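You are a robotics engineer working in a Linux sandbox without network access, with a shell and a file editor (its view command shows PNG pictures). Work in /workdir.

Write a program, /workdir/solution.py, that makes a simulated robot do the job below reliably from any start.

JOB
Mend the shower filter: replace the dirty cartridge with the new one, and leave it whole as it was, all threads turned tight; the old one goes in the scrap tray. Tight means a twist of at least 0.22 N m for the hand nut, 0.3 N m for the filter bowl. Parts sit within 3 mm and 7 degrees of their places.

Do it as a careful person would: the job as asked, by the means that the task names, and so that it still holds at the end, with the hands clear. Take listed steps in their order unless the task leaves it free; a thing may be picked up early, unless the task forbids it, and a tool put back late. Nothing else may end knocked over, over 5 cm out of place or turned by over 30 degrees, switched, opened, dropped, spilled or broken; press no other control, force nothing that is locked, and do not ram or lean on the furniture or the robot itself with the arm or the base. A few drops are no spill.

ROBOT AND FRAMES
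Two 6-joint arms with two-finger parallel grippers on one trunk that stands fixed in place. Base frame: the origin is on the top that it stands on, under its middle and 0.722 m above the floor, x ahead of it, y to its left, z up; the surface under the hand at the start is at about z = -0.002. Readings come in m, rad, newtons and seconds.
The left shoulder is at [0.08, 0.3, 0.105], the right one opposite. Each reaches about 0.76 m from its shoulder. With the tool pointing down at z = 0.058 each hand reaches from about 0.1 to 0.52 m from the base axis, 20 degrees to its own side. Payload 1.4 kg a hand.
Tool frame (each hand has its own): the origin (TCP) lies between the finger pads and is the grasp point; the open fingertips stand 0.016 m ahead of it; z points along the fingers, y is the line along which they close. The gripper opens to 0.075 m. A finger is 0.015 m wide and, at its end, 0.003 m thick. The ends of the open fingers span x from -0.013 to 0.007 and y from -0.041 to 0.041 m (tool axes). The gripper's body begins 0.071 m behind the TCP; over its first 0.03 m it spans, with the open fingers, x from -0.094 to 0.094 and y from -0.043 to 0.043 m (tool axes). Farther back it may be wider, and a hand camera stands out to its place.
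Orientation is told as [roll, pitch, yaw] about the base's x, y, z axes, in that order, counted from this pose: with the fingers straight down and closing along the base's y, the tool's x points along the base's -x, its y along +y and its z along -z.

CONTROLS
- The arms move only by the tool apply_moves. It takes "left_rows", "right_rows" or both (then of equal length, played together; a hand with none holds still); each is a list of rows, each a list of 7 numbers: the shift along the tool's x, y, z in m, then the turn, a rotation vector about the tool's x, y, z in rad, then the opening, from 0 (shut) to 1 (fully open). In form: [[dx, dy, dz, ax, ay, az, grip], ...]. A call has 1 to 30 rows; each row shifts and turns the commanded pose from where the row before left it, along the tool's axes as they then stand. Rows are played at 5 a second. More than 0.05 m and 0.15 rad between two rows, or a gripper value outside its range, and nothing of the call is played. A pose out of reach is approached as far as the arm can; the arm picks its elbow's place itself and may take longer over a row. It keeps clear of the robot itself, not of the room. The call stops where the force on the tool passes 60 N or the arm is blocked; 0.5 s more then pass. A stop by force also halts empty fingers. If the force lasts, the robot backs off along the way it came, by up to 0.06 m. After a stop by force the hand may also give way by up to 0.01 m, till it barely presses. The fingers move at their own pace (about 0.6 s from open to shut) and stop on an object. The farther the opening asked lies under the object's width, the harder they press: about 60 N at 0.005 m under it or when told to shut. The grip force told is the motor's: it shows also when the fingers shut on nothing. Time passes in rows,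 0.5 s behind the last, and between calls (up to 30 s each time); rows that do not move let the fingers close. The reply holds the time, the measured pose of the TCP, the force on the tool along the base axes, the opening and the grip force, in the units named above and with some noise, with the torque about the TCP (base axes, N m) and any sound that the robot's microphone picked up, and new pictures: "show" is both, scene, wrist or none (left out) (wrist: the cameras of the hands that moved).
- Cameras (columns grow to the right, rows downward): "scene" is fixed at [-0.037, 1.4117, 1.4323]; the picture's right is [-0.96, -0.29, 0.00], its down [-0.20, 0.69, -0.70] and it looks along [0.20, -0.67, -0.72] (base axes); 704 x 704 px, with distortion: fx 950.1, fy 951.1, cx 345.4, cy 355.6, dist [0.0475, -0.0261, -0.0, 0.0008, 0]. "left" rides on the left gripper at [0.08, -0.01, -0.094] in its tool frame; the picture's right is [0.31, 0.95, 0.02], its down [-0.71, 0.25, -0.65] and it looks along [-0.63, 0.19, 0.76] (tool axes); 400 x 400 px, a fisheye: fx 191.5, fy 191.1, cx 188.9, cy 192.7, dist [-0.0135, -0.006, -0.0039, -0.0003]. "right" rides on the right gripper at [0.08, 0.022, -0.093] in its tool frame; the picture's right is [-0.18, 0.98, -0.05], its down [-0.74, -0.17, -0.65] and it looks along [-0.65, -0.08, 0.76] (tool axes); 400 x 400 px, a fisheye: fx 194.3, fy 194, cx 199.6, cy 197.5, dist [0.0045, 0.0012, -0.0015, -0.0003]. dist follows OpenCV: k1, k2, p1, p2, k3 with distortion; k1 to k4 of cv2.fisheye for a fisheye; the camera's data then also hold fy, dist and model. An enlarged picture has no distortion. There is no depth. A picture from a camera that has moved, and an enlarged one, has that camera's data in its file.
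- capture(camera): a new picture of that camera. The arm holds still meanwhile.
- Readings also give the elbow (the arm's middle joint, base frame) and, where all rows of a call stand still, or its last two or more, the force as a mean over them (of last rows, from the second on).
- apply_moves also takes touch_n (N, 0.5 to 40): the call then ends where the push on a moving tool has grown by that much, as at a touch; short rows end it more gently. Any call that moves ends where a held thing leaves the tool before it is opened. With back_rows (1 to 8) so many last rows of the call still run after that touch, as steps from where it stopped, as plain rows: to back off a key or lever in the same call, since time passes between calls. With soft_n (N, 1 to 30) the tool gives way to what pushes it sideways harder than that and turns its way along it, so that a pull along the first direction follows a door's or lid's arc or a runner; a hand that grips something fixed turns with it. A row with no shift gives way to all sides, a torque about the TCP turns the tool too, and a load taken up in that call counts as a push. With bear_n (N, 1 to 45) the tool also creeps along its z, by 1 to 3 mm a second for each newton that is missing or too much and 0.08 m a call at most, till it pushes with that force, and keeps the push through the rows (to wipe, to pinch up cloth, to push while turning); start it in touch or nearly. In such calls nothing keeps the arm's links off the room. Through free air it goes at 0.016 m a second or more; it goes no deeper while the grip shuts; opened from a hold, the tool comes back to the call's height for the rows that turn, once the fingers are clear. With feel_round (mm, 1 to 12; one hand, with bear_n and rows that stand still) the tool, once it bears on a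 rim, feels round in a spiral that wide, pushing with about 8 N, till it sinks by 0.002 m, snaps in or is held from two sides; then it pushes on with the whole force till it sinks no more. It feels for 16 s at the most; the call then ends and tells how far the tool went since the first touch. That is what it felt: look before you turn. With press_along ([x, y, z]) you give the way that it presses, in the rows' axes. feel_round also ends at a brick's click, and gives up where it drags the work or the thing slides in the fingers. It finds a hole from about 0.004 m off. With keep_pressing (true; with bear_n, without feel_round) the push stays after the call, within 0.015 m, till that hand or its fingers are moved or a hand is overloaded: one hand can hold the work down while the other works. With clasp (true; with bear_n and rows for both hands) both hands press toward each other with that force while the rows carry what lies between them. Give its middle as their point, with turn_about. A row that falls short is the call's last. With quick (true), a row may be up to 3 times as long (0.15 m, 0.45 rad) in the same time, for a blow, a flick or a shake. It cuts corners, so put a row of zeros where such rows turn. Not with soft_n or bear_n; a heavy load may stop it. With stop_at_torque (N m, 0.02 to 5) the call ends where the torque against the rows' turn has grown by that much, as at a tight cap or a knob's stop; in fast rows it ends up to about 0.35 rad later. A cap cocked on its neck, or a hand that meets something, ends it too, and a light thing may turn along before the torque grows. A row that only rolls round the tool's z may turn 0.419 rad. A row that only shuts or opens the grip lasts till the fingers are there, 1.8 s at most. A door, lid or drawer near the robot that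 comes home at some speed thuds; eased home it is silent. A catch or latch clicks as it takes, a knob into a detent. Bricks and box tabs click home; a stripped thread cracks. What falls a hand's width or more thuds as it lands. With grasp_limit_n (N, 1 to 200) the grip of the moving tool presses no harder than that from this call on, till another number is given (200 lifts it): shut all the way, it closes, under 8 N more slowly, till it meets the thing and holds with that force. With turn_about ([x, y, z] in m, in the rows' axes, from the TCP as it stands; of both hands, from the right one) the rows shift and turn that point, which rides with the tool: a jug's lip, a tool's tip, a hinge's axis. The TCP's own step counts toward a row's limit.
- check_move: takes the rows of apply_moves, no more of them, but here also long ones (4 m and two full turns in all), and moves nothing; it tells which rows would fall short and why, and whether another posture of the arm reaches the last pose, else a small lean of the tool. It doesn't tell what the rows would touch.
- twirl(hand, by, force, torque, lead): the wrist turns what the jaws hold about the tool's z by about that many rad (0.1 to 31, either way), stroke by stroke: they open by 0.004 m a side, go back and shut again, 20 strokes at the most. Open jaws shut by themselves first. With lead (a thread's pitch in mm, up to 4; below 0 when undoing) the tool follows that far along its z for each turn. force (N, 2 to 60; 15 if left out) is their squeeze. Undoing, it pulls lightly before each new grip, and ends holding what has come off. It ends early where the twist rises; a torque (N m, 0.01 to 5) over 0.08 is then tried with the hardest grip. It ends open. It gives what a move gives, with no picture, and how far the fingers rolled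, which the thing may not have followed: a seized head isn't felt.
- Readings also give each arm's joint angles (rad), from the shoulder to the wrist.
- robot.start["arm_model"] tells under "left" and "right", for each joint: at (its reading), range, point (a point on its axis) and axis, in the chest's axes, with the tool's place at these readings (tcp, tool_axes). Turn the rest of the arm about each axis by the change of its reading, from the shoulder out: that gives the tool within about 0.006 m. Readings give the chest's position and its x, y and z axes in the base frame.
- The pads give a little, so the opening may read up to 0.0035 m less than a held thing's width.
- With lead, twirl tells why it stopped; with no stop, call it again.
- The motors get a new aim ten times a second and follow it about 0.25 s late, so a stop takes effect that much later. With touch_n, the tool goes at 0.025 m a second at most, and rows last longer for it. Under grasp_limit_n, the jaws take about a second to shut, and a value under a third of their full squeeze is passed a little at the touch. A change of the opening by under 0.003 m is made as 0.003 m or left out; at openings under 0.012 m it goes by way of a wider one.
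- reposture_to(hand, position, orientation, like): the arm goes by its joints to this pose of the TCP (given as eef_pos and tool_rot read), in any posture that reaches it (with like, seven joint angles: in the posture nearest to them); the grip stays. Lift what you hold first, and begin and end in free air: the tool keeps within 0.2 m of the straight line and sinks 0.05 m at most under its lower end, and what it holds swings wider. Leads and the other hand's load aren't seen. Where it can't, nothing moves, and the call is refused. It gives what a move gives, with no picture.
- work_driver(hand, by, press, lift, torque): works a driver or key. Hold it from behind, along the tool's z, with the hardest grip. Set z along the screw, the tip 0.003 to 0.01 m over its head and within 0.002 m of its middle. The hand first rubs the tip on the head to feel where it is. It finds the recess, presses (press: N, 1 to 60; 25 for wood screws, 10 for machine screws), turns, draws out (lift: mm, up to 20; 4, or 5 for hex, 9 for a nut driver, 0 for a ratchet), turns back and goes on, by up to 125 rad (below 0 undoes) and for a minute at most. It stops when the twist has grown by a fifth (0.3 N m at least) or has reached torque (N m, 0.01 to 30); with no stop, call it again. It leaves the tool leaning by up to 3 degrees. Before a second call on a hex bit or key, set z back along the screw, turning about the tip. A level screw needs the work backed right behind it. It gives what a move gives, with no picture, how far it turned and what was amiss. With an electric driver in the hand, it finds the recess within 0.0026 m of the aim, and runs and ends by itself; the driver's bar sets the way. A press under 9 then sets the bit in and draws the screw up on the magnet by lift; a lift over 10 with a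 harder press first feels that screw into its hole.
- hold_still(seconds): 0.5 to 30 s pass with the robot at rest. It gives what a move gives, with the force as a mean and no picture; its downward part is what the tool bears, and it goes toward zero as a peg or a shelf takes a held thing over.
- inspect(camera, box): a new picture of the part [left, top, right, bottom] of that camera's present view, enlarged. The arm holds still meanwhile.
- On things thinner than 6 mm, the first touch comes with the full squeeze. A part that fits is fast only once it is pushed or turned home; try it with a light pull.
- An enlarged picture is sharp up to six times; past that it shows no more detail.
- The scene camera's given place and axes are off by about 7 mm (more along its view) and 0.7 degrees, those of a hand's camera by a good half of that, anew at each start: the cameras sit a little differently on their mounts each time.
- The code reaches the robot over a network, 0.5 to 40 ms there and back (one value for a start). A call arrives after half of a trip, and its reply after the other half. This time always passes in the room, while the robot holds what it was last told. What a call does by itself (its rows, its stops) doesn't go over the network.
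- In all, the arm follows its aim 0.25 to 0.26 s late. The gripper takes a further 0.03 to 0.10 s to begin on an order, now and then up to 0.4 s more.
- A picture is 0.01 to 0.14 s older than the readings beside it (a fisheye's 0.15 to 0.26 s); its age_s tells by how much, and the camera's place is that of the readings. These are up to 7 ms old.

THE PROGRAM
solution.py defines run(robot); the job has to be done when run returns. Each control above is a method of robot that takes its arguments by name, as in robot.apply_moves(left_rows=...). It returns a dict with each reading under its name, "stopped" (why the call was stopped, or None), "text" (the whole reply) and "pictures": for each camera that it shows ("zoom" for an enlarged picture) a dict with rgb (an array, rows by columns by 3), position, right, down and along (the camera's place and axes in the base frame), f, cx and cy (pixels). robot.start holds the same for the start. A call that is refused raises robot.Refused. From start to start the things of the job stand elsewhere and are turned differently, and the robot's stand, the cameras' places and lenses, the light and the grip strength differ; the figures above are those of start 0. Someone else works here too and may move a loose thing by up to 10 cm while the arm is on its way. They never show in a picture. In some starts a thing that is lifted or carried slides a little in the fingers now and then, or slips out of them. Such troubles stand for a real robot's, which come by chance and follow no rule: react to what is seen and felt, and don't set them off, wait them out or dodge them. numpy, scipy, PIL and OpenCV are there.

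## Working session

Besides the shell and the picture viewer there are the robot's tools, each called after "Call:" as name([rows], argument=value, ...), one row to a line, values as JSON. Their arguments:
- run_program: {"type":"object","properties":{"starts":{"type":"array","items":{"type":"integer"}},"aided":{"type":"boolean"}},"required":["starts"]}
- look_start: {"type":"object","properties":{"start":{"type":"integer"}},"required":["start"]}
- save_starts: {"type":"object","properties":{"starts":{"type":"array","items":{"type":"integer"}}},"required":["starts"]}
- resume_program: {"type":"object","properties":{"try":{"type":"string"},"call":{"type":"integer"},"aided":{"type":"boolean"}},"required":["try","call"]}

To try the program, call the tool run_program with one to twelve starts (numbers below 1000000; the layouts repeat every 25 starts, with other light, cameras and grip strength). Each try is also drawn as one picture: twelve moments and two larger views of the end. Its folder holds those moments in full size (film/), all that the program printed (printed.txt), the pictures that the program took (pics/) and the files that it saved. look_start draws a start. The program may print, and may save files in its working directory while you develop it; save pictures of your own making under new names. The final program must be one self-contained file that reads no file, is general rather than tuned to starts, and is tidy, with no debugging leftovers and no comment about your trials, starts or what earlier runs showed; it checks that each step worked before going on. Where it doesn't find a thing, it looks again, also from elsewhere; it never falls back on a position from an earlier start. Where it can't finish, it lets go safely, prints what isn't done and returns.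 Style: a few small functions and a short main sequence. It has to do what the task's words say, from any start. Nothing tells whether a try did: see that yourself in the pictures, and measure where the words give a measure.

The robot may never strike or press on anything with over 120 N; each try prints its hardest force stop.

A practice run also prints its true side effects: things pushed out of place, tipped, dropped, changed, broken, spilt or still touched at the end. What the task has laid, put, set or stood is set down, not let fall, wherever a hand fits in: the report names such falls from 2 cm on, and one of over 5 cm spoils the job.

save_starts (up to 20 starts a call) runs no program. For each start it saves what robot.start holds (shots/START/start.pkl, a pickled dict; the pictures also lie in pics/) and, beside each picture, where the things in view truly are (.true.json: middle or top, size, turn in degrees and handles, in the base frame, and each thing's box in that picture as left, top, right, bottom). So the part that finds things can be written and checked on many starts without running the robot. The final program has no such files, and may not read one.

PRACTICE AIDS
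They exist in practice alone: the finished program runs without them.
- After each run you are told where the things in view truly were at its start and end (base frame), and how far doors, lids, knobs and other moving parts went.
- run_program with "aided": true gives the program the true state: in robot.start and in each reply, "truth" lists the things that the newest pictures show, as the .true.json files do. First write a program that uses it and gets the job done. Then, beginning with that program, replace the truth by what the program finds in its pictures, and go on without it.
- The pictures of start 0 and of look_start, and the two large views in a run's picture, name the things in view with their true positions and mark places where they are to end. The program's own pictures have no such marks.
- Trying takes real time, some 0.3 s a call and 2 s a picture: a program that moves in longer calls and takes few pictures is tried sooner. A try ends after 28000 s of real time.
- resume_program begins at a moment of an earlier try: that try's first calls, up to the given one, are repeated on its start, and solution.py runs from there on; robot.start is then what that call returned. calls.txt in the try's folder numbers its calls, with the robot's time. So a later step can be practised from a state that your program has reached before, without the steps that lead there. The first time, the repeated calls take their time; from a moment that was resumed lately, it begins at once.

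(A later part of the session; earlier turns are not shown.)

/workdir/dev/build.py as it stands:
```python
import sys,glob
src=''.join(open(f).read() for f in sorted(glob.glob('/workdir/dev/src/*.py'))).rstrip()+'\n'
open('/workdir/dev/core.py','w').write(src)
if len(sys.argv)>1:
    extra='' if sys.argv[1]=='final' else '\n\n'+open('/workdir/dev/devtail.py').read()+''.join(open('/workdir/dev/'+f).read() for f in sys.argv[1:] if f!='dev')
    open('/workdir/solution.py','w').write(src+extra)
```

```bash
cd /workdir/dev; python3 build.py final; cp ../solution.py final_v9.py; cd ..; wc -l solution.py; awk 'length>120' solution.py | wc -l; python3 -m pyflakes solution.py 2>&1 | head; python3 -c "import runpy; runpy.run_path('solution.py'); print('ok')"; diff dev/final_v8.py solution.py; grep -n -E "open\(|pickle|truth|imwrite|print\(" solution.py
```

```text
1337 solution.py
0
python3.13: No module named pyflakes
ok
719a720,728
> def bowl_guesses(bench, bowl):
>     """The bowl's wall is clear: standing, it shows by its cap, and lying, by its two ends."""
>     for cap in likely_places(bench, bowl, bench.top + 0.87 * bowl.height)[:2]:
>         yield replace(bowl, pose=frame(at_height(cap, bench.top)))
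>     for rim, cap in itertools.permutations(likely_places(bench, bowl, bench.top + bowl.radius), 2):
>         if abs(apart(rim, cap) - 0.83 * bowl.height) < 0.02:
>             yield bowl.placed(0.45 * rim + 0.55 * cap, turn(np.cross(UP, unit(cap - rim)) * np.pi / 2))
> 
> 
731,734c740,743
<         if thing is bench.bowl:  # its wall is clear, so when it stands it shows by its cap
<             for cap in likely_places(bench, thing, bench.top + 0.87 * thing.height)[:2]:
<                 yield replace(thing, pose=frame(at_height(cap, bench.top)))
<         yield from map(thing.placed, likely_places(bench, thing, height))
---
>         if thing is bench.bowl:
>             yield from bowl_guesses(bench, thing)
>         else:
>             yield from map(thing.placed, likely_places(bench, thing, height))
782c791,792
<         if share > (1.1 if bench.off_board(best.at(0.5)) < 0.01 else 1.3) * FOUND:
---
>         doubtful = part is not bench.bowl and bench.off_board(best.at(0.5)) > 0.01  # small, and among clutter
>         if share > (1.3 if doubtful else 1.1) * FOUND:
896c906,907
<     lean = np.clip(np.arctan2(-grasp[0, 2], -grasp[2, 2]), -0.7, 0.7)
---
>     most = 1.3 if norm(grasp[:3, 3]) > 0.08 else 0.7  # over a tall part the hand may lean farther
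>     lean = np.clip(np.arctan2(-grasp[0, 2], -grasp[2, 2]), -0.7, most)
913c924
<     options = []
---
>     options, leans = [], np.arange(-1.2, 1.65 if part is bench.bowl else 1.25, 0.1)
917c928
<         for lean, swing in itertools.product(np.arange(-1.2, 1.25, 0.1), np.arange(-3, 3.1, 0.3)):
---
>         for lean, swing in itertools.product(leans, np.arange(-3, 3.1, 0.3)):
1315:            print(f"Trying again, as {trouble}.")
1332:        print("The filter is mended and the dirty cartridge is in the scrap tray.")
1335:        print(f"The job is not finished: {trouble}. Still to do: {undone}.")
```

```bash
cd /workdir; sed -n 1,470p solution.py
```

```text
"""Replace the dirty cartridge of the shower filter.

The arms first calibrate themselves from their hand cameras. The parts are then found by
fitting their outlines to pictures, taken off the rod, and put back round the new cartridge.
Lengths are in metres, angles in radians, and poses are 4 x 4 matrices in the base frame.
"""
import contextlib
import itertools
from dataclasses import dataclass, replace

import cv2
import numpy as np
from numpy.linalg import inv, norm
from scipy.ndimage import binary_fill_holes, binary_opening, gaussian_filter, label, maximum_filter
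from scipy.spatial.transform import Rotation

UP = np.array([0.0, 0.0, 1.0])
FINGERS_DOWN = np.diag([-1.0, 1.0, -1.0])
PINCH = np.array([-0.001, 0.0, 0.011])  # where the pads hold a part, in the tool's frame


class Failed(Exception):
    """A step could not be done."""


class FellShort(Failed):
    """An arm ended a move early, at the end of its reach or to keep clear of the robot itself."""


# ---------------------------------------------------------------- geometry

def turn(vector):
    return cv2.Rodrigues(np.asarray(vector, float))[0]


def frame(position=(0, 0, 0), axes=np.eye(3)):
    pose = np.eye(4)
    pose[:3, :3], pose[:3, 3] = axes, position
    return pose


def moved(pose, shift=(0, 0, 0), spin=(0, 0, 0)):
    """The pose shifted, and turned about its own origin, along the base axes."""
    return frame(pose[:3, 3] + shift, turn(spin) @ pose[:3, :3])


def gap(start, end):
    """The shift and spin, as six numbers, that take one pose to another."""
    spin = cv2.Rodrigues(end[:3, :3] @ start[:3, :3].T)[0].ravel()
    return np.r_[end[:3, 3] - start[:3, 3], spin]


def apply(pose, points):
    return np.asarray(points) @ pose[:3, :3].T + pose[:3, 3]


def unit(vectors):
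    return vectors / (norm(vectors, axis=-1, keepdims=True) + 1e-12)


def squared_up(columns):
    return Rotation.from_matrix(np.transpose(columns)).as_matrix()


def bearing(vector):
    return np.arctan2(vector[1], vector[0])


def heading(angle):
    return np.array([np.cos(angle), np.sin(angle), 0.0])


def apart(first, second):
    """The distance between points as seen from above."""
    return norm((first - second)[..., :2], axis=-1)


def at_height(point, height):
    return np.r_[point[:2], height]


# ---------------------------------------------------------------- cameras

class View:
    """A picture with the lens and pose of the camera that took it."""

    def __init__(self, picture):
        self.rgb = picture["rgb"]
        self.focal = np.array([picture["f"], picture.get("fy", picture["f"])])
        self.centre = np.array([picture["cx"], picture["cy"]]) - 0.5
        self.fisheye = picture.get("model") == "fisheye"
        self.bulge = np.r_[1.0, picture.get("dist", [])[:4 if self.fisheye else 2]][::-1]
        axes = squared_up([picture[name] for name in ("right", "down", "along")])
        self.pose = frame(picture["position"], axes)
        self.shades = cv2.GaussianBlur(self.rgb / np.float32(255), (0, 0), 0.6)
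        self.tool = self.opening = None

    def pixels(self, points):
        local = apply(inv(self.pose), points)
        off_axis = norm(local[..., :2], axis=-1, keepdims=True) + 1e-12
        angle = np.minimum(np.arctan2(off_axis, local[..., 2:]), 1.5)
        radius = angle if self.fisheye else np.tan(np.minimum(angle, 1.1))
        radius = radius * np.polyval(self.bulge, radius ** 2)
        return self.centre + self.focal * local[..., :2] * radius / off_axis

    def rays(self, pixels):
        """Unit directions in the camera's own axes."""
        flat = (np.asarray(pixels) - self.centre) / self.focal
        radius = seen = norm(flat, axis=-1, keepdims=True)
        for _ in range(6):
            radius = seen / np.polyval(self.bulge, radius ** 2)
        angle = radius if self.fisheye else np.arctan(radius)
        return np.concatenate([unit(flat) * np.sin(angle), np.cos(angle)], axis=-1)

    def shows(self, pixels):
        side = len(self.rgb)
        inside = (np.abs(pixels - (side - 1) / 2) < side / 2 - 2).all(axis=-1)
        return inside & (norm(pixels - self.centre, axis=-1) < side / 2) if self.fisheye else inside

    def hides(self, points, load=0.0):
        """Which of the points lie behind the hand's own fingers, or behind a load of that radius."""
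        if self.tool is None:
            return np.zeros(len(points), bool)
        eye, points = apply(inv(self.tool), self.pose[:3, 3]), apply(inv(self.tool), points)
        depth = np.minimum(np.arange(0.07, 0.16, 0.004)[:, None], norm(points - eye, axis=1))
        x, y, z = (eye + unit(points - eye) * depth[..., None]).T
        back, beside = 0.018 - z, np.abs(y) - self.opening / 2
        finger = (back > 0) & (x < 0.009) & (x > -0.008 - 0.7 * back)
        finger &= (beside > -0.002) & (beside < 0.007 + 0.45 * back)
        return (finger | (norm([x, y, back], axis=0) < load)).any(axis=1)

    def box(self, points, margin):
        """The square of the picture that shows the points with a margin round them."""
        side, pixels = len(self.rgb), self.pixels(points)
        margin *= self.focal[0] / norm(points.mean(axis=0) - self.pose[:3, 3])
        half = np.clip(np.ptp(pixels, axis=0).max() / 2 + margin, side / 14, side / 3.5)
        middle = np.clip((pixels.min(axis=0) + pixels.max(axis=0)) / 2, half, side - half)
        return [int(edge) for edge in (*(middle - half), *(middle + half))]


# ---------------------------------------------------------------- arms

class Arm:
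    """One arm, moved in true poses: the errors of its readings and its friction are made up for."""

    LONGEST_ROW = (0.049, 0.149)
    TRAIL = np.array([4, 8, 9, 7, 5, 5]) * 1e-3     # how far a moving joint trails its command
    STIFFNESS = np.array([80, 80, 80, 10, 10, 10])  # N m for each radian between command and joint
    PLAY = np.array([3, 0, 0, 0, 1.3, 0.6]) * 1e-3  # half the free play that gravity leaves
    # The errors: 6 joint zeros, 6 sags per metre of lever, the camera's shift and spin, the base's shift.
    USUAL_ERRORS = np.r_[[0] * 6, 0, 14, 10, 8, 60, 0, [0] * 9] * 1e-3
    ERROR_SIZES = np.r_[15, 15, 15, 50, 50, 50, 0, 5, 5, 8, 15, 0, [0.4] * 3, [5] * 3, [10] * 3] * 1e-3

    def __init__(self, robot, side):
        self.robot, self.side = robot, side
        model, chest = robot.start["arm_model"][side], np.array(robot.start["chest position"])
        real = np.ptp(model["range"], axis=1) > 0
        self.zero, self.limits = np.array(model["at"])[real], np.array(model["range"])[real].T
        self.axes = unit(np.array(model["axis"])[real])
        self.pivots = np.array(model["point"])[real] + chest
        self.zero_pose = frame(model["tcp"] + chest, squared_up(model["tool_axes"]))
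        self.base = self.pivots[0] * [1, 1, 0]
        self.errors, self.slack, self.motors = self.USUAL_ERRORS, np.zeros(6), self.zero
        self.grip, self.views, self.held, self.grasp = 1.0, [], None, None
        self.note(robot.start)
        self.command, self.aim, self.lead = self.read_pose, self.pose, np.zeros(6)
        self.lens = View(robot.start["pictures"][side])
        self.mount = inv(self.read_pose) @ self.lens.pose

    def chain(self, joints):
        """The tool's pose at these joint angles, and its Jacobian."""
        link, axes, pivots = np.eye(4), [], []
        for axis, pivot, angle in zip(self.axes, self.pivots, joints - self.zero):
            axes.append(link[:3, :3] @ axis)
            pivots.append(apply(link, pivot))
            spin = turn(axis * angle)
            link = link @ frame(pivot - spin @ pivot, spin)
        tool = link @ self.zero_pose
        return tool, np.c_[np.cross(axes, tool[:3, 3] - pivots), axes].T

    def joints_for(self, pose, guess=None):
        joints = self.motors if guess is None else guess
        for _ in range(40):
            tool, jacobian = self.chain(joints)
            miss = gap(tool, pose)
            if norm(miss) < 2e-5:
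                break
            step = np.linalg.solve(jacobian.T @ jacobian + 1e-5 * np.eye(6), jacobian.T @ miss)
            joints = np.clip(joints + step / max(1, 3 * np.abs(step).max()), *self.limits)
        return joints

    def misreading(self, motors):
        """How far the joints stand from their readings, play apart."""
        return self.errors[:6] - self.errors[6:12] * self.chain(motors)[1][2]

    def true_pose(self, motors, slack=0.0):
        return frame(self.errors[18:]) @ self.chain(motors + self.misreading(motors) - slack)[0]

    def camera_mount(self):
        return frame(self.errors[12:15], turn(self.errors[15:18])) @ self.mount

    def note(self, reply, way=()):
        """Take in a reply; way holds the motor angles that were aimed at on the way there."""
        self.reply = reply
        axes = Rotation.from_euler("xyz", self.reading("tool_rot")).as_matrix() @ FINGERS_DOWN
        self.read_pose = frame(self.reading("eef_pos"), axes)
        now = self.joints_for(self.read_pose, way[-1] if len(way) else None)
        last_run = now - self.motors
        for motors in way:
            last_run = np.where(np.abs(now - motors) > 0.03, now - motors, last_run)
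        self.motors, self.slack = now, np.clip(self.slack + last_run, -self.PLAY, self.PLAY)
        self.pose = self.true_pose(self.motors, self.slack)
        if self.held:
            self.held.pose = self.pose @ self.grasp

    def reading(self, name):
        return np.array(self.reply[f"{self.side}_{name}"])

    def motors_for(self, pose, guess=None):
        joints = self.joints_for(moved(pose, -self.errors[18:]), guess)
        return joints - self.misreading(joints - self.errors[:6])

    def reaches(self, pose):
        motors = self.motors_for(pose, self.zero)
        spare = min((motors - self.limits[0]).min(), (self.limits[1] - motors).min())
        return spare > 0.03 and norm(gap(self.true_pose(motors), pose)) < 1e-3

    def stance(self, point, lean, swing=0.0):
        """A pose with level jaws at the point, the fingers leaning away from the arm, then swung about z."""
        facing = bearing(point - self.base) + swing
        return frame(point, turn(UP * facing) @ turn([0, -lean, 0]) @ FINGERS_DOWN) @ frame(-PINCH)

    @property
    def swing(self):
        outward = turn(UP * bearing(apply(self.aim, PINCH) - self.base))
        return bearing(np.cross(self.aim[:3, 1], UP) @ outward)

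    def raised(self, pose, rise):
        """The pose raised, and leaning outward as little as the wrist needs there."""
        across = heading(bearing(pose[:3, 3] - self.base) - np.pi / 2)
        for lean in np.arange(0, 1.3, 0.1):
            if self.reaches(moved(pose, UP * rise, across * lean)):
                return moved(pose, UP * rise, across * lean)
        raise Failed(f"the {self.side} arm does not reach there")

    def arc(self, start, end):
        """Poses from start to end, as the joints would go by themselves."""
        first, last = self.motors_for(start, self.zero), self.motors_for(end, self.zero)
        count = int(max(np.abs(last - first).max() / 0.09, norm(gap(start, end)[:3]) / 0.025)) + 2
        return [self.true_pose(motors) for motors in np.linspace(first, last, count)]

    def play(self, commands, way=(), **options):
        """Send commanded poses as rows, rounded as the robot rounds them; tells if a torque ended it."""
        for first in range(0, len(commands), 30):
            rows, sent = [], self.command
            for command in commands[first:first + 30]:
                step = gap(sent, command).reshape(2, 3) @ sent[:3, :3]
                shift, spin = (step / max(1, *(norm(step, axis=1) / self.LONGEST_ROW))).round(4)
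                sent = sent @ frame(shift, turn(spin))
                rows.append([*shift.tolist(), *spin.tolist(), self.grip])
            try:
                reply = self.robot.apply_moves(**{f"{self.side}_rows": rows}, **options)
            except self.robot.Refused as refusal:
                raise Failed(f"a move of the {self.side} arm was refused") from refusal
            self.note(reply, way[first:first + 30])
            self.command, stopped = sent, reply["stopped"]
            if stopped or "out of reach" in reply["text"]:
                self.command, self.aim, self.lead = self.read_pose, self.pose, np.zeros(6)
                if not stopped:
                    raise FellShort(f"the {self.side} arm did not get to where it was sent")
                if "torque" not in stopped:
                    raise Failed(f"the {self.side} arm was {stopped.split(';')[0]}")
                return True
        return False

    def anchor(self):
        """In free air, give the robot the commanded pose outright, so that both count from there."""
        angles = Rotation.from_matrix(self.command[:3, :3] @ FINGERS_DOWN).as_euler("xyz")
        with contextlib.suppress(self.robot.Refused):
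            self.note(self.robot.reposture_to(hand=self.side, position=self.command[:3, 3].tolist(),
                                              orientation=angles.tolist(), like=self.reading("joint angles").tolist()))

    def command_for(self, motors, press=0.0):
        """Each joint's command leads by what the joint trails, and by what it yields to press and load."""
        load = self.held.weight if self.held else 0.0
        return self.chain(motors + self.lead + (load - press) * self.chain(motors)[1][2] / self.STIFFNESS)[0]

    def excess_load(self):
        """The newtons that are not allowed for, as told by how far the arm hangs below its aim."""
        return (self.aim[2, 3] - self.pose[2, 3]) / (self.chain(self.motors)[1][2] ** 2 / self.STIFFNESS).sum()

    def move(self, *poses, speed=0.15, press=0.0, rest=0, **options):
        """Go through the poses in straight lines, pressing down with so many newtons."""
        way, commands, most = [self.motors_for(self.aim)], [], self.TRAIL + self.PLAY
        for pose in poses:
            shift, spin = gap(self.aim, pose).reshape(2, 3)
            count = int(max(norm(shift) * 5 / speed, norm(spin) / 0.11)) + 1
            for share in np.arange(1, count + 1) / count:
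                way.append(self.motors_for(moved(self.aim, share * shift, share * spin), way[-1]))
                self.lead = np.clip(self.lead + 4 * (way[-1] - way[-2]),
                                    np.minimum(-most, 0.8 * self.lead), np.maximum(most, 0.8 * self.lead))
                commands.append(self.command_for(way[-1], press))
            self.aim = pose
        return self.play(commands + commands[-1:] * rest, way[1:], **options)

    def settle(self, within=0.001, point=PINCH, tries=5):
        """In free air, correct the command till a point of the tool is where it is aimed."""
        wanted = self.motors_for(self.aim)
        for _ in range(tries):
            if norm((apply(self.aim, point) - apply(self.pose, point)) * [1, 1, 0.6]) < within:
                return True
            short = wanted + self.slack - self.motors
            ahead = np.sign(short)
            least = np.where(np.abs(short) > 0.0015, 0.5 * self.TRAIL + self.PLAY, -np.inf)
            self.lead = ahead * np.clip(ahead * self.lead + 0.6 * np.abs(short), least, 5 * self.TRAIL)
            self.play([self.command_for(wanted)])
        return False

    def jaws(self, width, force=200):
        """Open or shut the fingers; tells the opening that they come to."""
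        self.grip = float(min(width / 0.075, 1))
        self.play([self.command], grasp_limit_n=force)
        return self.reading("gripper_width")

    def look(self, at=None, margin=0.008):
        """The hand camera's whole view, or an enlargement of one thing."""
        camera = self.pose @ self.camera_mount()
        if at is None:
            view = View(self.robot.capture(camera=self.side)["pictures"][self.side])
        else:
            self.lens.pose = camera
            box = self.lens.box(at.outline(camera[:3, 3])[0], margin)
            view = View(self.robot.inspect(camera=self.side, box=box)["pictures"]["zoom"])
        view.pose, view.motors, view.slack = camera, self.motors, self.slack
        view.tool, view.opening = self.pose, self.reading("gripper_width")
        return view


# ---------------------------------------------------------------- fitting outlines

@dataclass(eq=False)
class Thing:
    """A thing made of drums (radius, bottom, top) and of chains of straight edges."""
    name: str
    drums: tuple = ()
    bore: float = 0.0
    colour: tuple = ()
    chains: tuple = ()
    level: float = 0.0    # the height of its place above the filter's seat
    pinch: float = 0.009  # how far below its top it is held
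    weight: float = 0.2   # N
    pitch: float = 0.0    # of its thread
    twist: float = 0.0    # the reading in N m, friction included, at which it is surely tight
    pose: np.ndarray = None
    scale: float = 1.0

    @property
    def height(self):
        return self.scale * self.drums[-1][2] if self.drums else 0.0

    @property
    def radius(self):
        return self.scale * (max(self.drums)[0] if self.drums else np.abs(self.chains).max())

    @property
    def width(self):
        """Its thickness where it is held."""
        return 2 * self.scale * self.drums[-1][0]

    @property
    def tilt(self):
        """The spin that takes upright to its axis."""
        return unit(np.cross(UP, self.pose[:3, 2])) * np.arccos(np.clip(self.pose[2, 2], -1, 1))

    def at(self, share, beyond=0.0):
        """The point of its axis at this share of its height, and so far beyond."""
        return apply(self.pose, UP * (self.height * share + beyond))

    def placed(self, middle, axes=np.eye(3)):
        """A copy of it with its middle there."""
        return replace(self, pose=frame(middle, axes) @ frame(-UP * self.height / 2))

    def outline(self, eye):
        """Points and tangents of the edges that are seen from eye."""
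        eye = apply(inv(self.pose), eye) / self.scale
        points, tangents = [], []
        for chain in map(np.array, self.chains):
            for start, end in zip(chain, chain[1:]):
                count = min(int(norm(end - start) / 0.002) + 2, 25)
                points += list(np.linspace(start, end, count + 2)[1:-1])
                tangents += [unit(end - start)] * count
        out = np.array([heading(angle) for angle in np.arange(0, 2 * np.pi, 0.14)])
        if self.bore:
            for level in (0, self.drums[-1][2]):
                points += list(self.bore * out[::2] + UP * level)
                tangents += list(np.cross(UP, out[::2]))
        for radius, bottom, top in self.drums:
            near = out @ eye > radius
            for level, seen in ((bottom, near | (eye[2] < bottom)), (top, near | (eye[2] > top))):
                points += list(radius * out[seen] + UP * level)
                tangents += list(np.cross(UP, out[seen]))
            aside = np.arccos(min(radius / norm(eye[:2]), 1))
            for side, level in itertools.product((-aside, aside), np.arange(bottom + 0.002, top, 0.003)):
                points.append(radius * heading(bearing(eye) + side) + UP * level)
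                tangents.append(UP)
        points, tangents = np.array(points), np.array(tangents)
        sight = points + unit(eye - points) * np.arange(0.001, 0.08, 0.002)[:, None, None]
        hidden = np.zeros(len(points), bool)
        for radius, bottom, top in self.drums:
            between = (sight[..., 2] > bottom) & (sight[..., 2] < top)
            hidden |= (between & (norm(sight[..., :2], axis=-1) < radius - 2e-4)).any(axis=0)
        return apply(self.pose, points[~hidden] * self.scale), tangents[~hidden] @ self.pose[:3, :3].T


def sample(image, pixels):
    return cv2.remap(image, pixels.astype(np.float32), None, cv2.INTER_LINEAR, borderMode=cv2.BORDER_REPLICATE)


def nearby_edges(thing, view, reach):
    """For each point of the outline: how far across it the picture's best edges lie, how clear
    they are, how it moves across with the thing's shift, spin and scale, and a pixel's size."""
    eye = view.pose[:3, 3]
    points, tangents = thing.outline(eye)
    across = unit(np.cross(points - eye, tangents))
    grain = np.maximum(norm(points - eye, axis=1) / view.focal[0], 2e-4)
    offsets = np.linspace(-1, 1, 81) * np.maximum(reach, 3 * grain)[:, None]
    line = points[:, None] + offsets[..., None] * across[:, None]
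    pixels = view.pixels(line)
    along = unit(view.pixels(line + 1e-4 * tangents[:, None]) - pixels)
    right, down = ((sample(view.shades, pixels + step) - sample(view.shades, pixels - step)) / 2 for step in np.eye(2))
    crossing = norm(right * along[..., 1:] - down * along[..., :1], axis=-1)
    askew = norm(right * along[..., :1] + down * along[..., 1:], axis=-1)
    before, here, after = crossing[:, :-2], crossing[:, 1:-1], crossing[:, 2:]
    clear = (crossing ** 2 / (crossing ** 2 + 6 * askew ** 2 + 0.016 ** 2))[:, 1:-1]
    clear *= (here > before) & (here >= after)
    places = offsets[:, 1:-1] + offsets[:, 41:42] * (after - before) / (4 * here - 2 * before - 2 * after + 1e-9)
    best = np.arange(len(points))[:, None], np.argsort(-clear, axis=1)[:, :4]
    lever = points - thing.at(0.5)
    slopes = np.c_[across, np.cross(lever, across), (lever * across).sum(axis=1)]
    shown = view.shows(pixels[:, 40])
    due = (shown | (not view.fisheye)) & ~view.hides(points)  # an enlargement has to show all of the thing
    return places[best][due], (clear[best] * shown[:, None])[due], slopes[due], grain[due]


def fit(thing, views, shift=0.003, spin=(0.03, 0.03, 0), growth=0.0):
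    """Move the thing's outline onto the edges in the views; tells the share of it that is found.

    shift, spin and growth tell how unsure its pose and its scale are beforehand."""
    doubt = np.r_[np.ones(3) * shift, spin, growth]
    middle, scale = frame(thing.at(0.5), thing.pose[:3, :3]), thing.scale
    chance, change = np.random.default_rng(0), np.zeros(7)
    for reach, count in ((2.5 * np.max(shift) + 0.002, 60), (0.003, 1), (0.002, 1)):
        found = [nearby_edges(thing, view, reach) for view in views]
        places, clear, slopes, grain = (np.concatenate(column) for column in zip(*found))
        slopes, points = slopes * doubt, np.arange(len(grain))
        steps = chance.normal(size=(count, 7)) * np.linspace(0, 1.3, count)[:, None]
        for width in np.geomspace(reach / 4, 0.0004, 12):
            allowed = np.maximum(width, 0.8 * grain)
            misses = (places - (steps @ slopes.T)[..., None]) / allowed[:, None]
            agrees = clear / (1 + misses ** 2)
            edge = agrees.argmax(axis=2)
            weights = agrees.max(axis=2) ** 2 / (3 * allowed) ** 2
            weighted = slopes.T * weights[:, None]
            pull = weighted @ places[points, edge][..., None] - change[:, None]
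            steps = np.linalg.solve(weighted @ slopes + np.eye(7), pull)[..., 0]
        support = agrees.max(axis=2).sum(axis=1)
        change += steps[(support - ((change + steps) ** 2).sum(axis=1)).argmax()]
        thing.scale = scale * (1 + change[6] * growth)
        thing.pose = moved(middle, *(change * doubt)[:6].reshape(2, 3)) @ frame(-UP * thing.height / 2)
    return support.max() / (len(grain) + 10)
```

Call:
run_program(starts=[630,635,636,639,640,642,644,645,648,650,652,653])

```text
start 630: the program ran to its end; ended at 1869 s after 1211 calls; force stops 0; side effects: none; picture: runs/066_start630/film.png
truly, at the start (base frame, m): new cartridge middle [0.142, -0.108, 0.017], turned 139.0 degrees; spacer disc middle [0.36, 0.169, 0.085], turned -101.0 degrees; carbon block middle [0.36, 0.169, 0.105], turned -101.0 degrees; hand nut middle [0.36, 0.169, 0.128], turned 52.0 degrees; filter bowl middle [0.36, 0.169, 0.105], turned -105.0 degrees; dirty cartridge middle [0.36, 0.169, 0.062], turned -101.0 degrees; scrap tray top [0.4, -0.001, 0.015], turned -98.0 degrees; filter head middle [0.36, 0.169, 0.07], turned -101.0 degrees; folded yellow t-shirt middle [0.551, -0.31, 0.035], turned 80.0 degrees; folded red t-shirt middle [0.542, -0.301, 0.014], turned 77.0 degrees; linen tray middle [0.545, -0.306, 0.005], turned 79.0 degrees; cedar block middle [0.544, 0.158, 0.022], turned 82.0 degrees; blue dish middle [0.482, -0.471, 0.008], turned 79.0 degrees; service board middle [0.345, 0.093, 0.008], turned -101.0 degrees; filter leaflet middle [0.666, 0.398, 0.131], turned -102.0 degrees; scrap tray middle [0.4, -0.001, 0.022], turned -98.0 degrees
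truly, at the end (base frame, m): new cartridge middle [0.36, 0.169, 0.062], turned -118.0 degrees; spacer disc middle [0.359, 0.17, 0.085], turned -99.0 degrees; carbon block middle [0.359, 0.169, 0.105], turned -77.0 degrees; filter bowl middle [0.36, 0.169, 0.103], turned -25.0 degrees; dirty cartridge middle [0.398, -0.001, 0.033], turned -120.0 degrees; scrap tray top [0.399, 0.0, 0.015], turned -98.0 degrees; blue dish middle [0.482, -0.471, 0.008], turned 79.0 degrees
truly, parts that move: brown carton left bottom flap turns from 90 (shut) to 0 (open) degrees: 0 at the start, 0 to 0 on the way, 0 at the end; brown carton front bottom flap turns from 90 (shut) to 0 (open) degrees: 0 at the start, 0 to 0 on the way, 0 at the end; brown carton back bottom flap turns from 90 (shut) to 0 (open) degrees: 0 at the start, 0 to 0 on the way, 0 at the end
The filter is mended and the dirty cartridge is in the scrap tray.

start 635: the program ran to its end; ended at 1757 s after 1139 calls; force stops 0; side effects: none; picture: runs/066_start635/film.png
truly, at the start (base frame, m): new cartridge middle [0.385, -0.506, 0.026], turned -147.0 degrees; spacer disc middle [0.282, -0.11, 0.08], turned -76.0 degrees; carbon block middle [0.282, -0.11, 0.1], turned -76.0 degrees; hand nut middle [0.282, -0.11, 0.122], turned -107.0 degrees; filter bowl middle [0.282, -0.11, 0.098], turned -76.0 degrees; dirty cartridge middle [0.282, -0.11, 0.058], turned -76.0 degrees; scrap tray top [0.363, -0.35, 0.012], turned 79.0 degrees; scrap tray middle [0.363, -0.35, 0.02], turned 79.0 degrees; filter leaflet middle [0.458, 0.229, 0.129], turned -74.0 degrees; service board middle [0.3, -0.184, 0.006], turned -76.0 degrees; teal t-shirt middle [0.568, -0.215, 0.029],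 its own corners (two of the hem, then the upper outer ends) [[0.641, -0.187, -0.002], [0.587, -0.218, -0.002], [0.524, -0.132, -0.002], [0.648, -0.267, -0.002]], the middle of its top edge [0.482, -0.199, 0.003], 20% lying open; filter head middle [0.282, -0.11, 0.066], turned -76.0 degrees; cedar block middle [0.475, -0.068, 0.008], turned 96.0 degrees; folded yellow t-shirt middle [0.634, -0.474, 0.048], turned 116.0 degrees; folded red t-shirt middle [0.649, -0.462, 0.023], turned 109.0 degrees; linen tray middle [0.65, -0.459, 0.003], turned 104.0 degrees
truly, at the end (base frame, m): new cartridge middle [0.282, -0.111, 0.058], turned -78.0 degrees; spacer disc middle [0.282, -0.111, 0.08], turned 21.0 degrees; carbon block middle [0.282, -0.111, 0.1], turned -131.0 degrees; hand nut middle [0.282, -0.11, 0.12], turned -125.0 degrees; filter bowl middle [0.282, -0.11, 0.098], turned 24.0 degrees; dirty cartridge middle [0.36, -0.35, 0.03], turned -123.0 degrees; scrap tray top [0.363, -0.35, 0.012], turned 79.0 degrees; scrap tray middle [0.363, -0.35, 0.02], turned 79.0 degrees; service board middle [0.3, -0.184, 0.006], turned -76.0 degrees; filter leaflet middle [0.458, 0.229, 0.129], turned -74.0 degrees
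The filter is mended and the dirty cartridge is in the scrap tray.

start 636: the program ran to its end; ended at 2266 s after 1433 calls; force stops 0; side effects: none; picture: runs/066_start636/film.png
truly, at the start (base frame, m): new cartridge middle [0.228, -0.238, 0.021], turned 179.0 degrees; spacer disc middle [0.271, 0.126, 0.076], turned -83.0 degrees; carbon block middle [0.271, 0.126, 0.095], turned -83.0 degrees; filter bowl middle [0.271, 0.126, 0.093], turned -32.0 degrees; dirty cartridge middle [0.271, 0.126, 0.054], turned -83.0 degrees; scrap tray top [0.369, -0.171, 0.008], turned -169.0 degrees; scrap tray middle [0.369, -0.171, 0.015], turned -169.0 degrees; filter leaflet middle [0.48, 0.445, 0.125], turned -82.0 degrees; cedar block middle [0.53, 0.167, 0.003], turned 97.0 degrees; folded yellow t-shirt middle [0.606, -0.25, 0.031], turned 104.0 degrees; folded red t-shirt middle [0.593, -0.263, 0.01], turned 97.0 degrees; filter head middle [0.271, 0.126, 0.061], turned -83.0 degrees; linen tray middle [0.597, -0.263, -0.002], turned 97.0 degrees; blue dish middle [0.538, -0.462, 0.002], turned 97.0 degrees; service board middle [0.281, 0.051, 0.001], turned -83.0 degrees; teal t-shirt middle [0.543, -0.011, 0.024], its own corners (two of the hem, then the upper outer ends) [[0.619, 0.008, -0.006], [0.561, -0.016, -0.006], [0.508, 0.076, -0.007], [0.616, -0.072, -0.007]], the middle of its top edge [0.46, 0.014, -0.002], 20% lying open
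truly, at the end (base frame, m): new cartridge middle [0.271, 0.126, 0.054], turned 147.0 degrees; spacer disc middle [0.271, 0.127, 0.076], turned -96.0 degrees; carbon block middle [0.271, 0.127, 0.095], turned 168.0 degrees; hand nut middle [0.271, 0.126, 0.116], turned 92.0 degrees; filter bowl middle [0.271, 0.126, 0.093], turned -27.0 degrees; dirty cartridge middle [0.365, -0.171, 0.026], turned -136.0 degrees; scrap tray top [0.368, -0.17, 0.008], turned -169.0 degrees; filter leaflet middle [0.48, 0.445, 0.125], turned -82.0 degrees; blue dish middle [0.538, -0.462, 0.002], turned 97.0 degrees
Trying again, as the fingers missed the hand nut.
The filter is mended and the dirty cartridge is in the scrap tray.

start 639: the program ran to its end; ended at 1967 s after 1216 calls; force stops 0; side effects: none; picture: runs/066_start639/film.png
truly, at the start (base frame, m): new cartridge middle [0.22, -0.214, 0.02], turned -104.0 degrees; spacer disc middle [0.303, 0.262, 0.08], turned -98.0 degrees; carbon block middle [0.303, 0.263, 0.099], turned -99.0 degrees; filter bowl middle [0.303, 0.262, 0.097], turned -38.0 degrees; dirty cartridge middle [0.303, 0.262, 0.058], turned -101.0 degrees; scrap tray top [0.293, 0.051, 0.013], turned -115.0 degrees; filter head middle [0.303, 0.262, 0.065], turned -94.0 degrees; blue dish middle [0.5, -0.366, 0.006], turned 87.0 degrees; service board middle [0.298, 0.187, 0.006], turned -94.0 degrees; cedar block middle [0.553, 0.239, 0.008], turned 46.0 degrees; folded yellow t-shirt middle [0.56, -0.191, 0.033], turned 87.0 degrees; folded red t-shirt middle [0.55, -0.183, 0.012], turned 84.0 degrees; linen tray middle [0.553, -0.187, 0.003], turned 85.0 degrees; teal t-shirt middle [0.553, 0.07, 0.029], its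 own corners (two of the hem, then the upper outer ends) [[0.631, 0.074, -0.001], [0.57, 0.061, -0.001], [0.537, 0.163, -0.002], [0.612, -0.005, -0.002]], the middle of its top edge [0.477, 0.112, 0.003], 20% lying open; scrap tray middle [0.293, 0.051, 0.02], turned -115.0 degrees; filter leaflet middle [0.58, 0.53, 0.13], turned -95.0 degrees
truly, at the end (base frame, m): new cartridge middle [0.303, 0.261, 0.058], turned -1.0 degrees; spacer disc middle [0.302, 0.262, 0.08], turned 150.0 degrees; carbon block middle [0.302, 0.262, 0.099], turned -127.0 degrees; filter bowl middle [0.303, 0.262, 0.097], turned -50.0 degrees; dirty cartridge middle [0.289, 0.05, 0.03], turned -144.0 degrees; scrap tray top [0.292, 0.051, 0.013], turned -115.0 degrees; filter head middle [0.303, 0.262, 0.065], turned -95.0 degrees; filter leaflet middle [0.58, 0.53, 0.13], turned -95.0 degrees; blue dish middle [0.5, -0.366, 0.006], turned 87.0 degrees; service board middle [0.298, 0.187, 0.006], turned -94.0 degrees
The filter is mended and the dirty cartridge is in the scrap tray.

start 640: the program ran to its end; ended at 1974 s after 1308 calls; force stops 0; side effects: none; picture: runs/066_start640/film.png
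truly, at the start (base frame, m): 
truly, at the end (base frame, m): new cartridge middle [0.303, 0.067, 0.057], turned 127.0 degrees; spacer disc middle [0.303, 0.066, 0.079], turned -113.0 degrees; carbon block middle [0.303, 0.067, 0.098], turned -86.0 degrees; hand nut middle [0.303, 0.066, 0.118], turned -70.0 degrees; filter bowl middle [0.303, 0.066, 0.096], turned -77.0 degrees; dirty cartridge middle [0.329, -0.252, 0.03], turned -47.0 degrees; scrap tray top [0.331, -0.252, 0.012], turned 39.0 degrees; scrap tray middle [0.331, -0.252, 0.019], turned 39.0 degrees; blue dish middle [0.521, -0.54, 0.005], turned 89.0 degrees; filter leaflet middle [0.549, 0.354, 0.129], turned -91.0 degrees
The filter is mended and the dirty cartridge is in the scrap tray.

start 642: the program ran to its end; ended at 2402 s after 1567 calls; force stops 0; side effects: none; picture: runs/066_start642/film.png
truly, at the start (base frame, m): new cartridge middle [0.321, -0.188, 0.028], turned 39.0 degrees; spacer disc middle [0.277, 0.145, 0.082], turned -76.0 degrees; carbon block middle [0.277, 0.145, 0.101], turned -76.0 degrees; hand nut middle [0.277, 0.145, 0.122], turned -76.0 degrees; filter bowl middle [0.277, 0.145, 0.099], turned -76.0 degrees; dirty cartridge middle [0.277, 0.145, 0.06], turned -76.0 degrees; scrap tray top [0.392, -0.105, 0.014], turned -72.0 degrees; cedar block middle [0.47, 0.195, 0.01], turned 96.0 degrees; filter head middle [0.277, 0.145, 0.067], turned -76.0 degrees; service board middle [0.296, 0.071, 0.007], turned -76.0 degrees; scrap tray middle [0.392, -0.105, 0.02], turned -72.0 degrees; filter leaflet middle [0.445, 0.486, 0.131], turned -73.0 degrees; teal t-shirt middle [0.564, 0.042, 0.031], its own corners (two of the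 hem, then the upper outer ends) [[0.637, 0.07, 0.0], [0.583, 0.039, 0.0], [0.519, 0.124, 0.0], [0.644, -0.01, 0.0]], the middle of its top edge [0.478, 0.057, 0.005], 20% lying open; folded yellow t-shirt middle [0.655, -0.204, 0.038], turned 105.0 degrees; folded red t-shirt middle [0.642, -0.199, 0.016], turned 103.0 degrees; linen tray middle [0.647, -0.202, 0.004], turned 104.0 degrees
truly, at the end (base frame, m): new cartridge middle [0.276, 0.145, 0.06], turned 86.0 degrees; spacer disc middle [0.277, 0.145, 0.082], turned -88.0 degrees; carbon block middle [0.277, 0.145, 0.101], turned -156.0 degrees; hand nut middle [0.277, 0.145, 0.122], turned -61.0 degrees; filter bowl middle [0.277, 0.145, 0.099], turned 151.0 degrees; dirty cartridge middle [0.385, -0.106, 0.032], turned -112.0 degrees; scrap tray top [0.392, -0.104, 0.014], turned -72.0 degrees; filter leaflet middle [0.445, 0.486, 0.131], turned -73.0 degrees; filter head middle [0.277, 0.145, 0.067], turned -77.0 degrees
Trying again, as the left arm was stopped in row 6 (left hand): the held thing left the tool.
Trying again, as the left arm was stopped in row 15 (left hand): the held thing left the tool.
Trying again, as the left arm was stopped in row 7 (left hand): the held thing left the tool.
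The filter is mended and the dirty cartridge is in the scrap tray.

start 644: the program ran to its end; ended at 2080 s after 1350 calls; force stops 0; side effects: none; picture: runs/066_start644/film.png
truly, at the start (base frame, m): new cartridge middle [0.238, -0.158, 0.03], turned 60.0 degrees; spacer disc middle [0.273, 0.209, 0.086], turned -91.0 degrees; carbon block middle [0.273, 0.208, 0.106], turned -91.0 degrees; filter bowl middle [0.273, 0.208, 0.105], turned 94.0 degrees; dirty cartridge middle [0.273, 0.209, 0.063], turned -91.0 degrees; scrap tray top [0.312, 0.061, 0.015], turned 103.0 degrees; filter head middle [0.273, 0.208, 0.071], turned -91.0 degrees; folded yellow t-shirt middle [0.547, -0.23, 0.035], turned 90.0 degrees; service board middle [0.272, 0.13, 0.008], turned -91.0 degrees; folded red t-shirt middle [0.536, -0.222, 0.014], turned 88.0 degrees; linen tray middle [0.54, -0.226, 0.005], turned 89.0 degrees; scrap tray middle [0.312, 0.061, 0.022], turned 103.0 degrees; cedar block middle [0.558, 0.212, 0.01], turned 86.0 degrees; blue dish middle [0.561, -0.412, 0.009], turned 90.0 degrees; teal t-shirt middle [0.523, 0.031, 0.031], its own corners (two of the hem, then the upper outer ends) [[0.601, 0.04, 0.001], [0.541, 0.024, 0.001], [0.501, 0.123, 0.0], [0.587, -0.039, 0.0]], the middle of its top edge [0.444, 0.068, 0.005], 20% lying open; filter leaflet middle [0.514, 0.493, 0.132], turned -89.0 degrees
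truly, at the end (base frame, m): new cartridge middle [0.273, 0.208, 0.063], turned 121.0 degrees; spacer disc middle [0.273, 0.208, 0.086], turned -115.0 degrees; carbon block middle [0.273, 0.208, 0.106], turned -59.0 degrees; hand nut middle [0.273, 0.209, 0.128], turned -99.0 degrees; filter bowl middle [0.273, 0.209, 0.104], turned -21.0 degrees; dirty cartridge middle [0.31, 0.065, 0.034], turned -64.0 degrees; scrap tray top [0.312, 0.061, 0.015], turned 103.0 degrees; filter leaflet middle [0.514, 0.493, 0.132], turned -89.0 degrees; filter head middle [0.273, 0.209, 0.071], turned -92.0 degrees
The filter is mended and the dirty cartridge is in the scrap tray.

start 645: the program ran to its end; ended at 2069 s after 1313 calls; force stops 0; side effects: none; picture: runs/066_start645/film.png
truly, at the start (base frame, m): new cartridge middle [0.164, -0.152, 0.027], turned -75.0 degrees; spacer disc middle [0.27, 0.211, 0.084], turned -91.0 degrees; carbon block middle [0.27, 0.212, 0.105], turned -91.0 degrees; hand nut middle [0.27, 0.211, 0.129], turned -114.0 degrees; filter bowl middle [0.27, 0.211, 0.103], turned 57.0 degrees; dirty cartridge middle [0.27, 0.211, 0.061], turned -91.0 degrees; scrap tray top [0.272, 0.073, 0.012], turned 0.0 degrees; filter head middle [0.27, 0.211, 0.069], turned -91.0 degrees; cedar block middle [0.486, 0.189, 0.007], turned 43.0 degrees; folded yellow t-shirt middle [0.543, -0.227, 0.032], turned 90.0 degrees; folded red t-shirt middle [0.532, -0.219, 0.011], turned 88.0 degrees; blue dish middle [0.499, -0.407, 0.005], turned 81.0 degrees; linen tray middle [0.536, -0.224, 0.002], turned 89.0 degrees; filter leaflet middle [0.512, 0.498, 0.129], turned -90.0 degrees; service board middle [0.269, 0.132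, 0.006], turned -91.0 degrees; scrap tray middle [0.272, 0.073, 0.02], turned 0.0 degrees
truly, at the end (base frame, m): new cartridge middle [0.27, 0.212, 0.061], turned -164.0 degrees; spacer disc middle [0.27, 0.212, 0.084], turned -76.0 degrees; carbon block middle [0.27, 0.212, 0.105], turned -53.0 degrees; hand nut middle [0.27, 0.212, 0.126], turned 164.0 degrees; filter bowl middle [0.27, 0.212, 0.102], turned -63.0 degrees; dirty cartridge middle [0.27, 0.074, 0.031], turned -46.0 degrees; scrap tray top [0.272, 0.073, 0.012], turned 0.0 degrees; filter leaflet middle [0.512, 0.498, 0.129], turned -90.0 degrees; filter head middle [0.27, 0.212, 0.069], turned -92.0 degrees; blue dish middle [0.499, -0.407, 0.005], turned 81.0 degrees
The filter is mended and the dirty cartridge is in the scrap tray.

start 648: the program ran to its end; ended at 1796 s after 1142 calls; force stops 0; side effects: none; picture: runs/066_start648/film.png
truly, at the start (base frame, m): new cartridge middle [0.229, -0.228, 0.02], turned 30.0 degrees; spacer disc middle [0.309, 0.214, 0.074], turned -101.0 degrees; carbon block middle [0.309, 0.214, 0.093], turned -101.0 degrees; filter bowl middle [0.31, 0.214, 0.092], turned 138.0 degrees; dirty cartridge middle [0.309, 0.214, 0.052], turned -101.0 degrees; scrap tray top [0.341, 0.031, 0.006], turned -160.0 degrees; folded yellow t-shirt middle [0.505, -0.256, 0.027], turned 81.0 degrees; filter head middle [0.31, 0.214, 0.059], turned -100.0 degrees; folded red t-shirt middle [0.496, -0.247, 0.006], turned 79.0 degrees; linen tray middle [0.499, -0.252, -0.003], turned 80.0 degrees; blue dish middle [0.418, -0.42, 0.0], turned 77.0 degrees; service board middle [0.295, 0.141, 0.0], turned -100.0 degrees; filter leaflet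 middle [0.591, 0.456, 0.124], turned -101.0 degrees; scrap tray middle [0.341, 0.031, 0.014], turned -160.0 degrees; teal t-shirt middle [0.523, 0.005, 0.023], its own corners (two of the hem, then the upper outer ends) [[0.601, 0.001, -0.008], [0.539, -0.005, -0.008], [0.516, 0.099, -0.008], [0.574, -0.075, -0.008]], the middle of its top edge [0.451, 0.054, -0.003], 20% lying open
truly, at the end (base frame, m): new cartridge middle [0.308, 0.215, 0.052], turned -31.0 degrees; spacer disc middle [0.308, 0.215, 0.074], turned -179.0 degrees; carbon block middle [0.308, 0.215, 0.093], turned -137.0 degrees; filter bowl middle [0.309, 0.215, 0.091], turned 174.0 degrees; dirty cartridge middle [0.339, 0.032, 0.024], turned -125.0 degrees; scrap tray top [0.34, 0.031, 0.006], turned -160.0 degrees; blue dish middle [0.418, -0.42, 0.0], turned 77.0 degrees; filter head middle [0.309, 0.215, 0.059], turned -101.0 degrees; filter leaflet middle [0.591, 0.456, 0.124], turned -101.0 degrees
The filter is mended and the dirty cartridge is in the scrap tray.

start 650: the program ran to its end; ended at 1894 s after 1234 calls; force stops 0; side effects: none; picture: runs/066_start650/film.png
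truly, at the start (base frame, m): new cartridge middle [0.204, -0.234, 0.021], turned 47.0 degrees; spacer disc middle [0.323, 0.224, 0.08], turned -99.0 degrees; carbon block middle [0.323, 0.224, 0.099], turned -99.0 degrees; hand nut middle [0.323, 0.224, 0.119], turned -102.0 degrees; filter bowl middle [0.323, 0.224, 0.098], turned 84.0 degrees; dirty cartridge middle [0.323, 0.224, 0.058], turned -99.0 degrees; scrap tray top [0.336, 0.016, 0.013], turned 38.0 degrees; filter head middle [0.323, 0.224, 0.066], turned -101.0 degrees; folded yellow t-shirt middle [0.521, -0.239, 0.034], turned 81.0 degrees; blue dish middle [0.43, -0.41, 0.006], turned 72.0 degrees; folded red t-shirt middle [0.512, -0.23, 0.013], turned 78.0 degrees; linen tray middle [0.515, -0.235, 0.004], turned 79.0 degrees; cedar block middle [0.527, 0.19, 0.009], turned 69.0 degrees; service board middle [0.309, 0.152, 0.007], turned -101.0 degrees; filter leaflet middle [0.617, 0.476, 0.13], turned -105.0 degrees; scrap tray middle [0.336, 0.016, 0.019], turned 38.0 degrees
truly, at the end (base frame, m): new cartridge middle [0.323, 0.225, 0.058], turned -174.0 degrees; spacer disc middle [0.322, 0.225, 0.08], turned -126.0 degrees; carbon block middle [0.322, 0.225, 0.099], turned -58.0 degrees; hand nut middle [0.323, 0.225, 0.119], turned -112.0 degrees; filter bowl middle [0.323, 0.225, 0.097], turned -74.0 degrees; dirty cartridge middle [0.333, 0.02, 0.03], turned -125.0 degrees; scrap tray top [0.336, 0.017, 0.013], turned 38.0 degrees; blue dish middle [0.43, -0.41, 0.006], turned 72.0 degrees; filter head middle [0.323, 0.225, 0.066], turned -102.0 degrees
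The filter is mended and the dirty cartridge is in the scrap tray.

start 652: the program ran to its end; ended at 1870 s after 1202 calls; force stops 0; side effects: none; picture: runs/066_start652/film.png
truly, at the start (base frame, m): new cartridge middle [0.315, -0.17, 0.019], turned 0.0 degrees; spacer disc middle [0.261, 0.342, 0.085], turned -81.0 degrees; carbon block middle [0.261, 0.341, 0.105], turned -81.0 degrees; hand nut middle [0.262, 0.341, 0.127], turned -82.0 degrees; filter bowl middle [0.262, 0.341, 0.104], turned 173.0 degrees; dirty cartridge middle [0.261, 0.342, 0.062], turned -81.0 degrees; scrap tray top [0.333, 0.206, 0.014], turned -178.0 degrees; filter head middle [0.262, 0.341, 0.07], turned -82.0 degrees; blue dish middle [0.608, -0.23, 0.007], turned 93.0 degrees; filter leaflet middle [0.467, 0.655, 0.131], turned -82.0 degrees; service board middle [0.273, 0.263, 0.007], turned -82.0 degrees; folded yellow t-shirt middle [0.599, -0.051, 0.035], turned 99.0 degrees; folded red t-shirt middle [0.587, -0.045, 0.014], turned 97.0 degrees; linen tray middle [0.592, -0.049, 0.005], turned 98.0 degrees; scrap tray middle [0.333, 0.206, 0.021], turned -178.0 degrees
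truly, at the end (base frame, m): new cartridge middle [0.262, 0.34, 0.062], turned 67.0 degrees; spacer disc middle [0.262, 0.34, 0.085], turned -45.0 degrees; carbon block middle [0.261, 0.34, 0.105], turned -66.0 degrees; filter bowl middle [0.262, 0.34, 0.103], turned -58.0 degrees; dirty cartridge middle [0.333, 0.206, 0.033], turned -120.0 degrees; scrap tray top [0.333, 0.206, 0.014], turned -177.0 degrees; filter head middle [0.262, 0.34, 0.07], turned -83.0 degrees; filter leaflet middle [0.467, 0.655, 0.131], turned -82.0 degrees; service board middle [0.273, 0.262, 0.007], turned -82.0 degrees; scrap tray middle [0.333, 0.206, 0.021], turned -177.0 degrees; cedar block middle [0.51, 0.38, 0.009], turned 71.0 degrees
The filter is mended and the dirty cartridge is in the scrap tray.

start 653: the program ran to its end; ended at 1899 s after 1219 calls; force stops 0; side effects: none; picture: runs/066_start653/film.png
truly, at the start (base frame, m): new cartridge middle [0.341, -0.523, 0.021], turned -95.0 degrees; spacer disc middle [0.277, -0.136, 0.078], turned -81.0 degrees; carbon block middle [0.277, -0.136, 0.099], turned -81.0 degrees; hand nut middle [0.277, -0.136, 0.12], turned -81.0 degrees; filter bowl middle [0.277, -0.136, 0.096], turned -81.0 degrees; dirty cartridge middle [0.277, -0.136, 0.055], turned -81.0 degrees; scrap tray top [0.354, -0.35, 0.006], turned -64.0 degrees; scrap tray middle [0.354, -0.35, 0.013], turned -64.0 degrees; service board middle [0.29, -0.214, 0.0], turned -81.0 degrees; teal t-shirt middle [0.554, -0.268, 0.023], its own corners (two of the hem, then the upper outer ends) [[0.629, -0.246, -0.008], [0.573, -0.273, -0.008], [0.517, -0.182, -0.008], [0.629, -0.327, -0.008]], the middle of its top edge [0.47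, -0.245, -0.003], 20% lying open; filter leaflet middle [0.483, 0.182, 0.123], turned -82.0 degrees; filter head middle [0.277, -0.136, 0.063], turned -81.0 degrees; cedar block middle [0.575, -0.072, 0.001], turned 142.0 degrees; folded red t-shirt middle [0.607, -0.511, 0.014], turned 99.0 degrees; folded yellow t-shirt middle [0.633, -0.516, 0.041], turned 101.0 degrees; linen tray middle [0.615, -0.519, -0.003], turned 99.0 degrees
truly, at the end (base frame, m): new cartridge middle [0.276, -0.135, 0.055], turned -19.0 degrees; spacer disc middle [0.276, -0.136, 0.078], turned 178.0 degrees; carbon block middle [0.276, -0.136, 0.099], turned 57.0 degrees; hand nut middle [0.277, -0.136, 0.12], turned -50.0 degrees; filter bowl middle [0.277, -0.136, 0.096], turned -43.0 degrees; dirty cartridge middle [0.351, -0.349, 0.025], turned -124.0 degrees; scrap tray top [0.353, -0.35, 0.006], turned -64.0 degrees; scrap tray middle [0.353, -0.35, 0.013], turned -64.0 degrees; service board middle [0.289, -0.214, 0.0], turned -81.0 degrees
Trying again, as the right arm was stopped in row 6 (right hand): the held thing left the tool.
Trying again, as the carbon block sticks on the rod.
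The filter is mended and the dirty cartridge is in the scrap tray.
```

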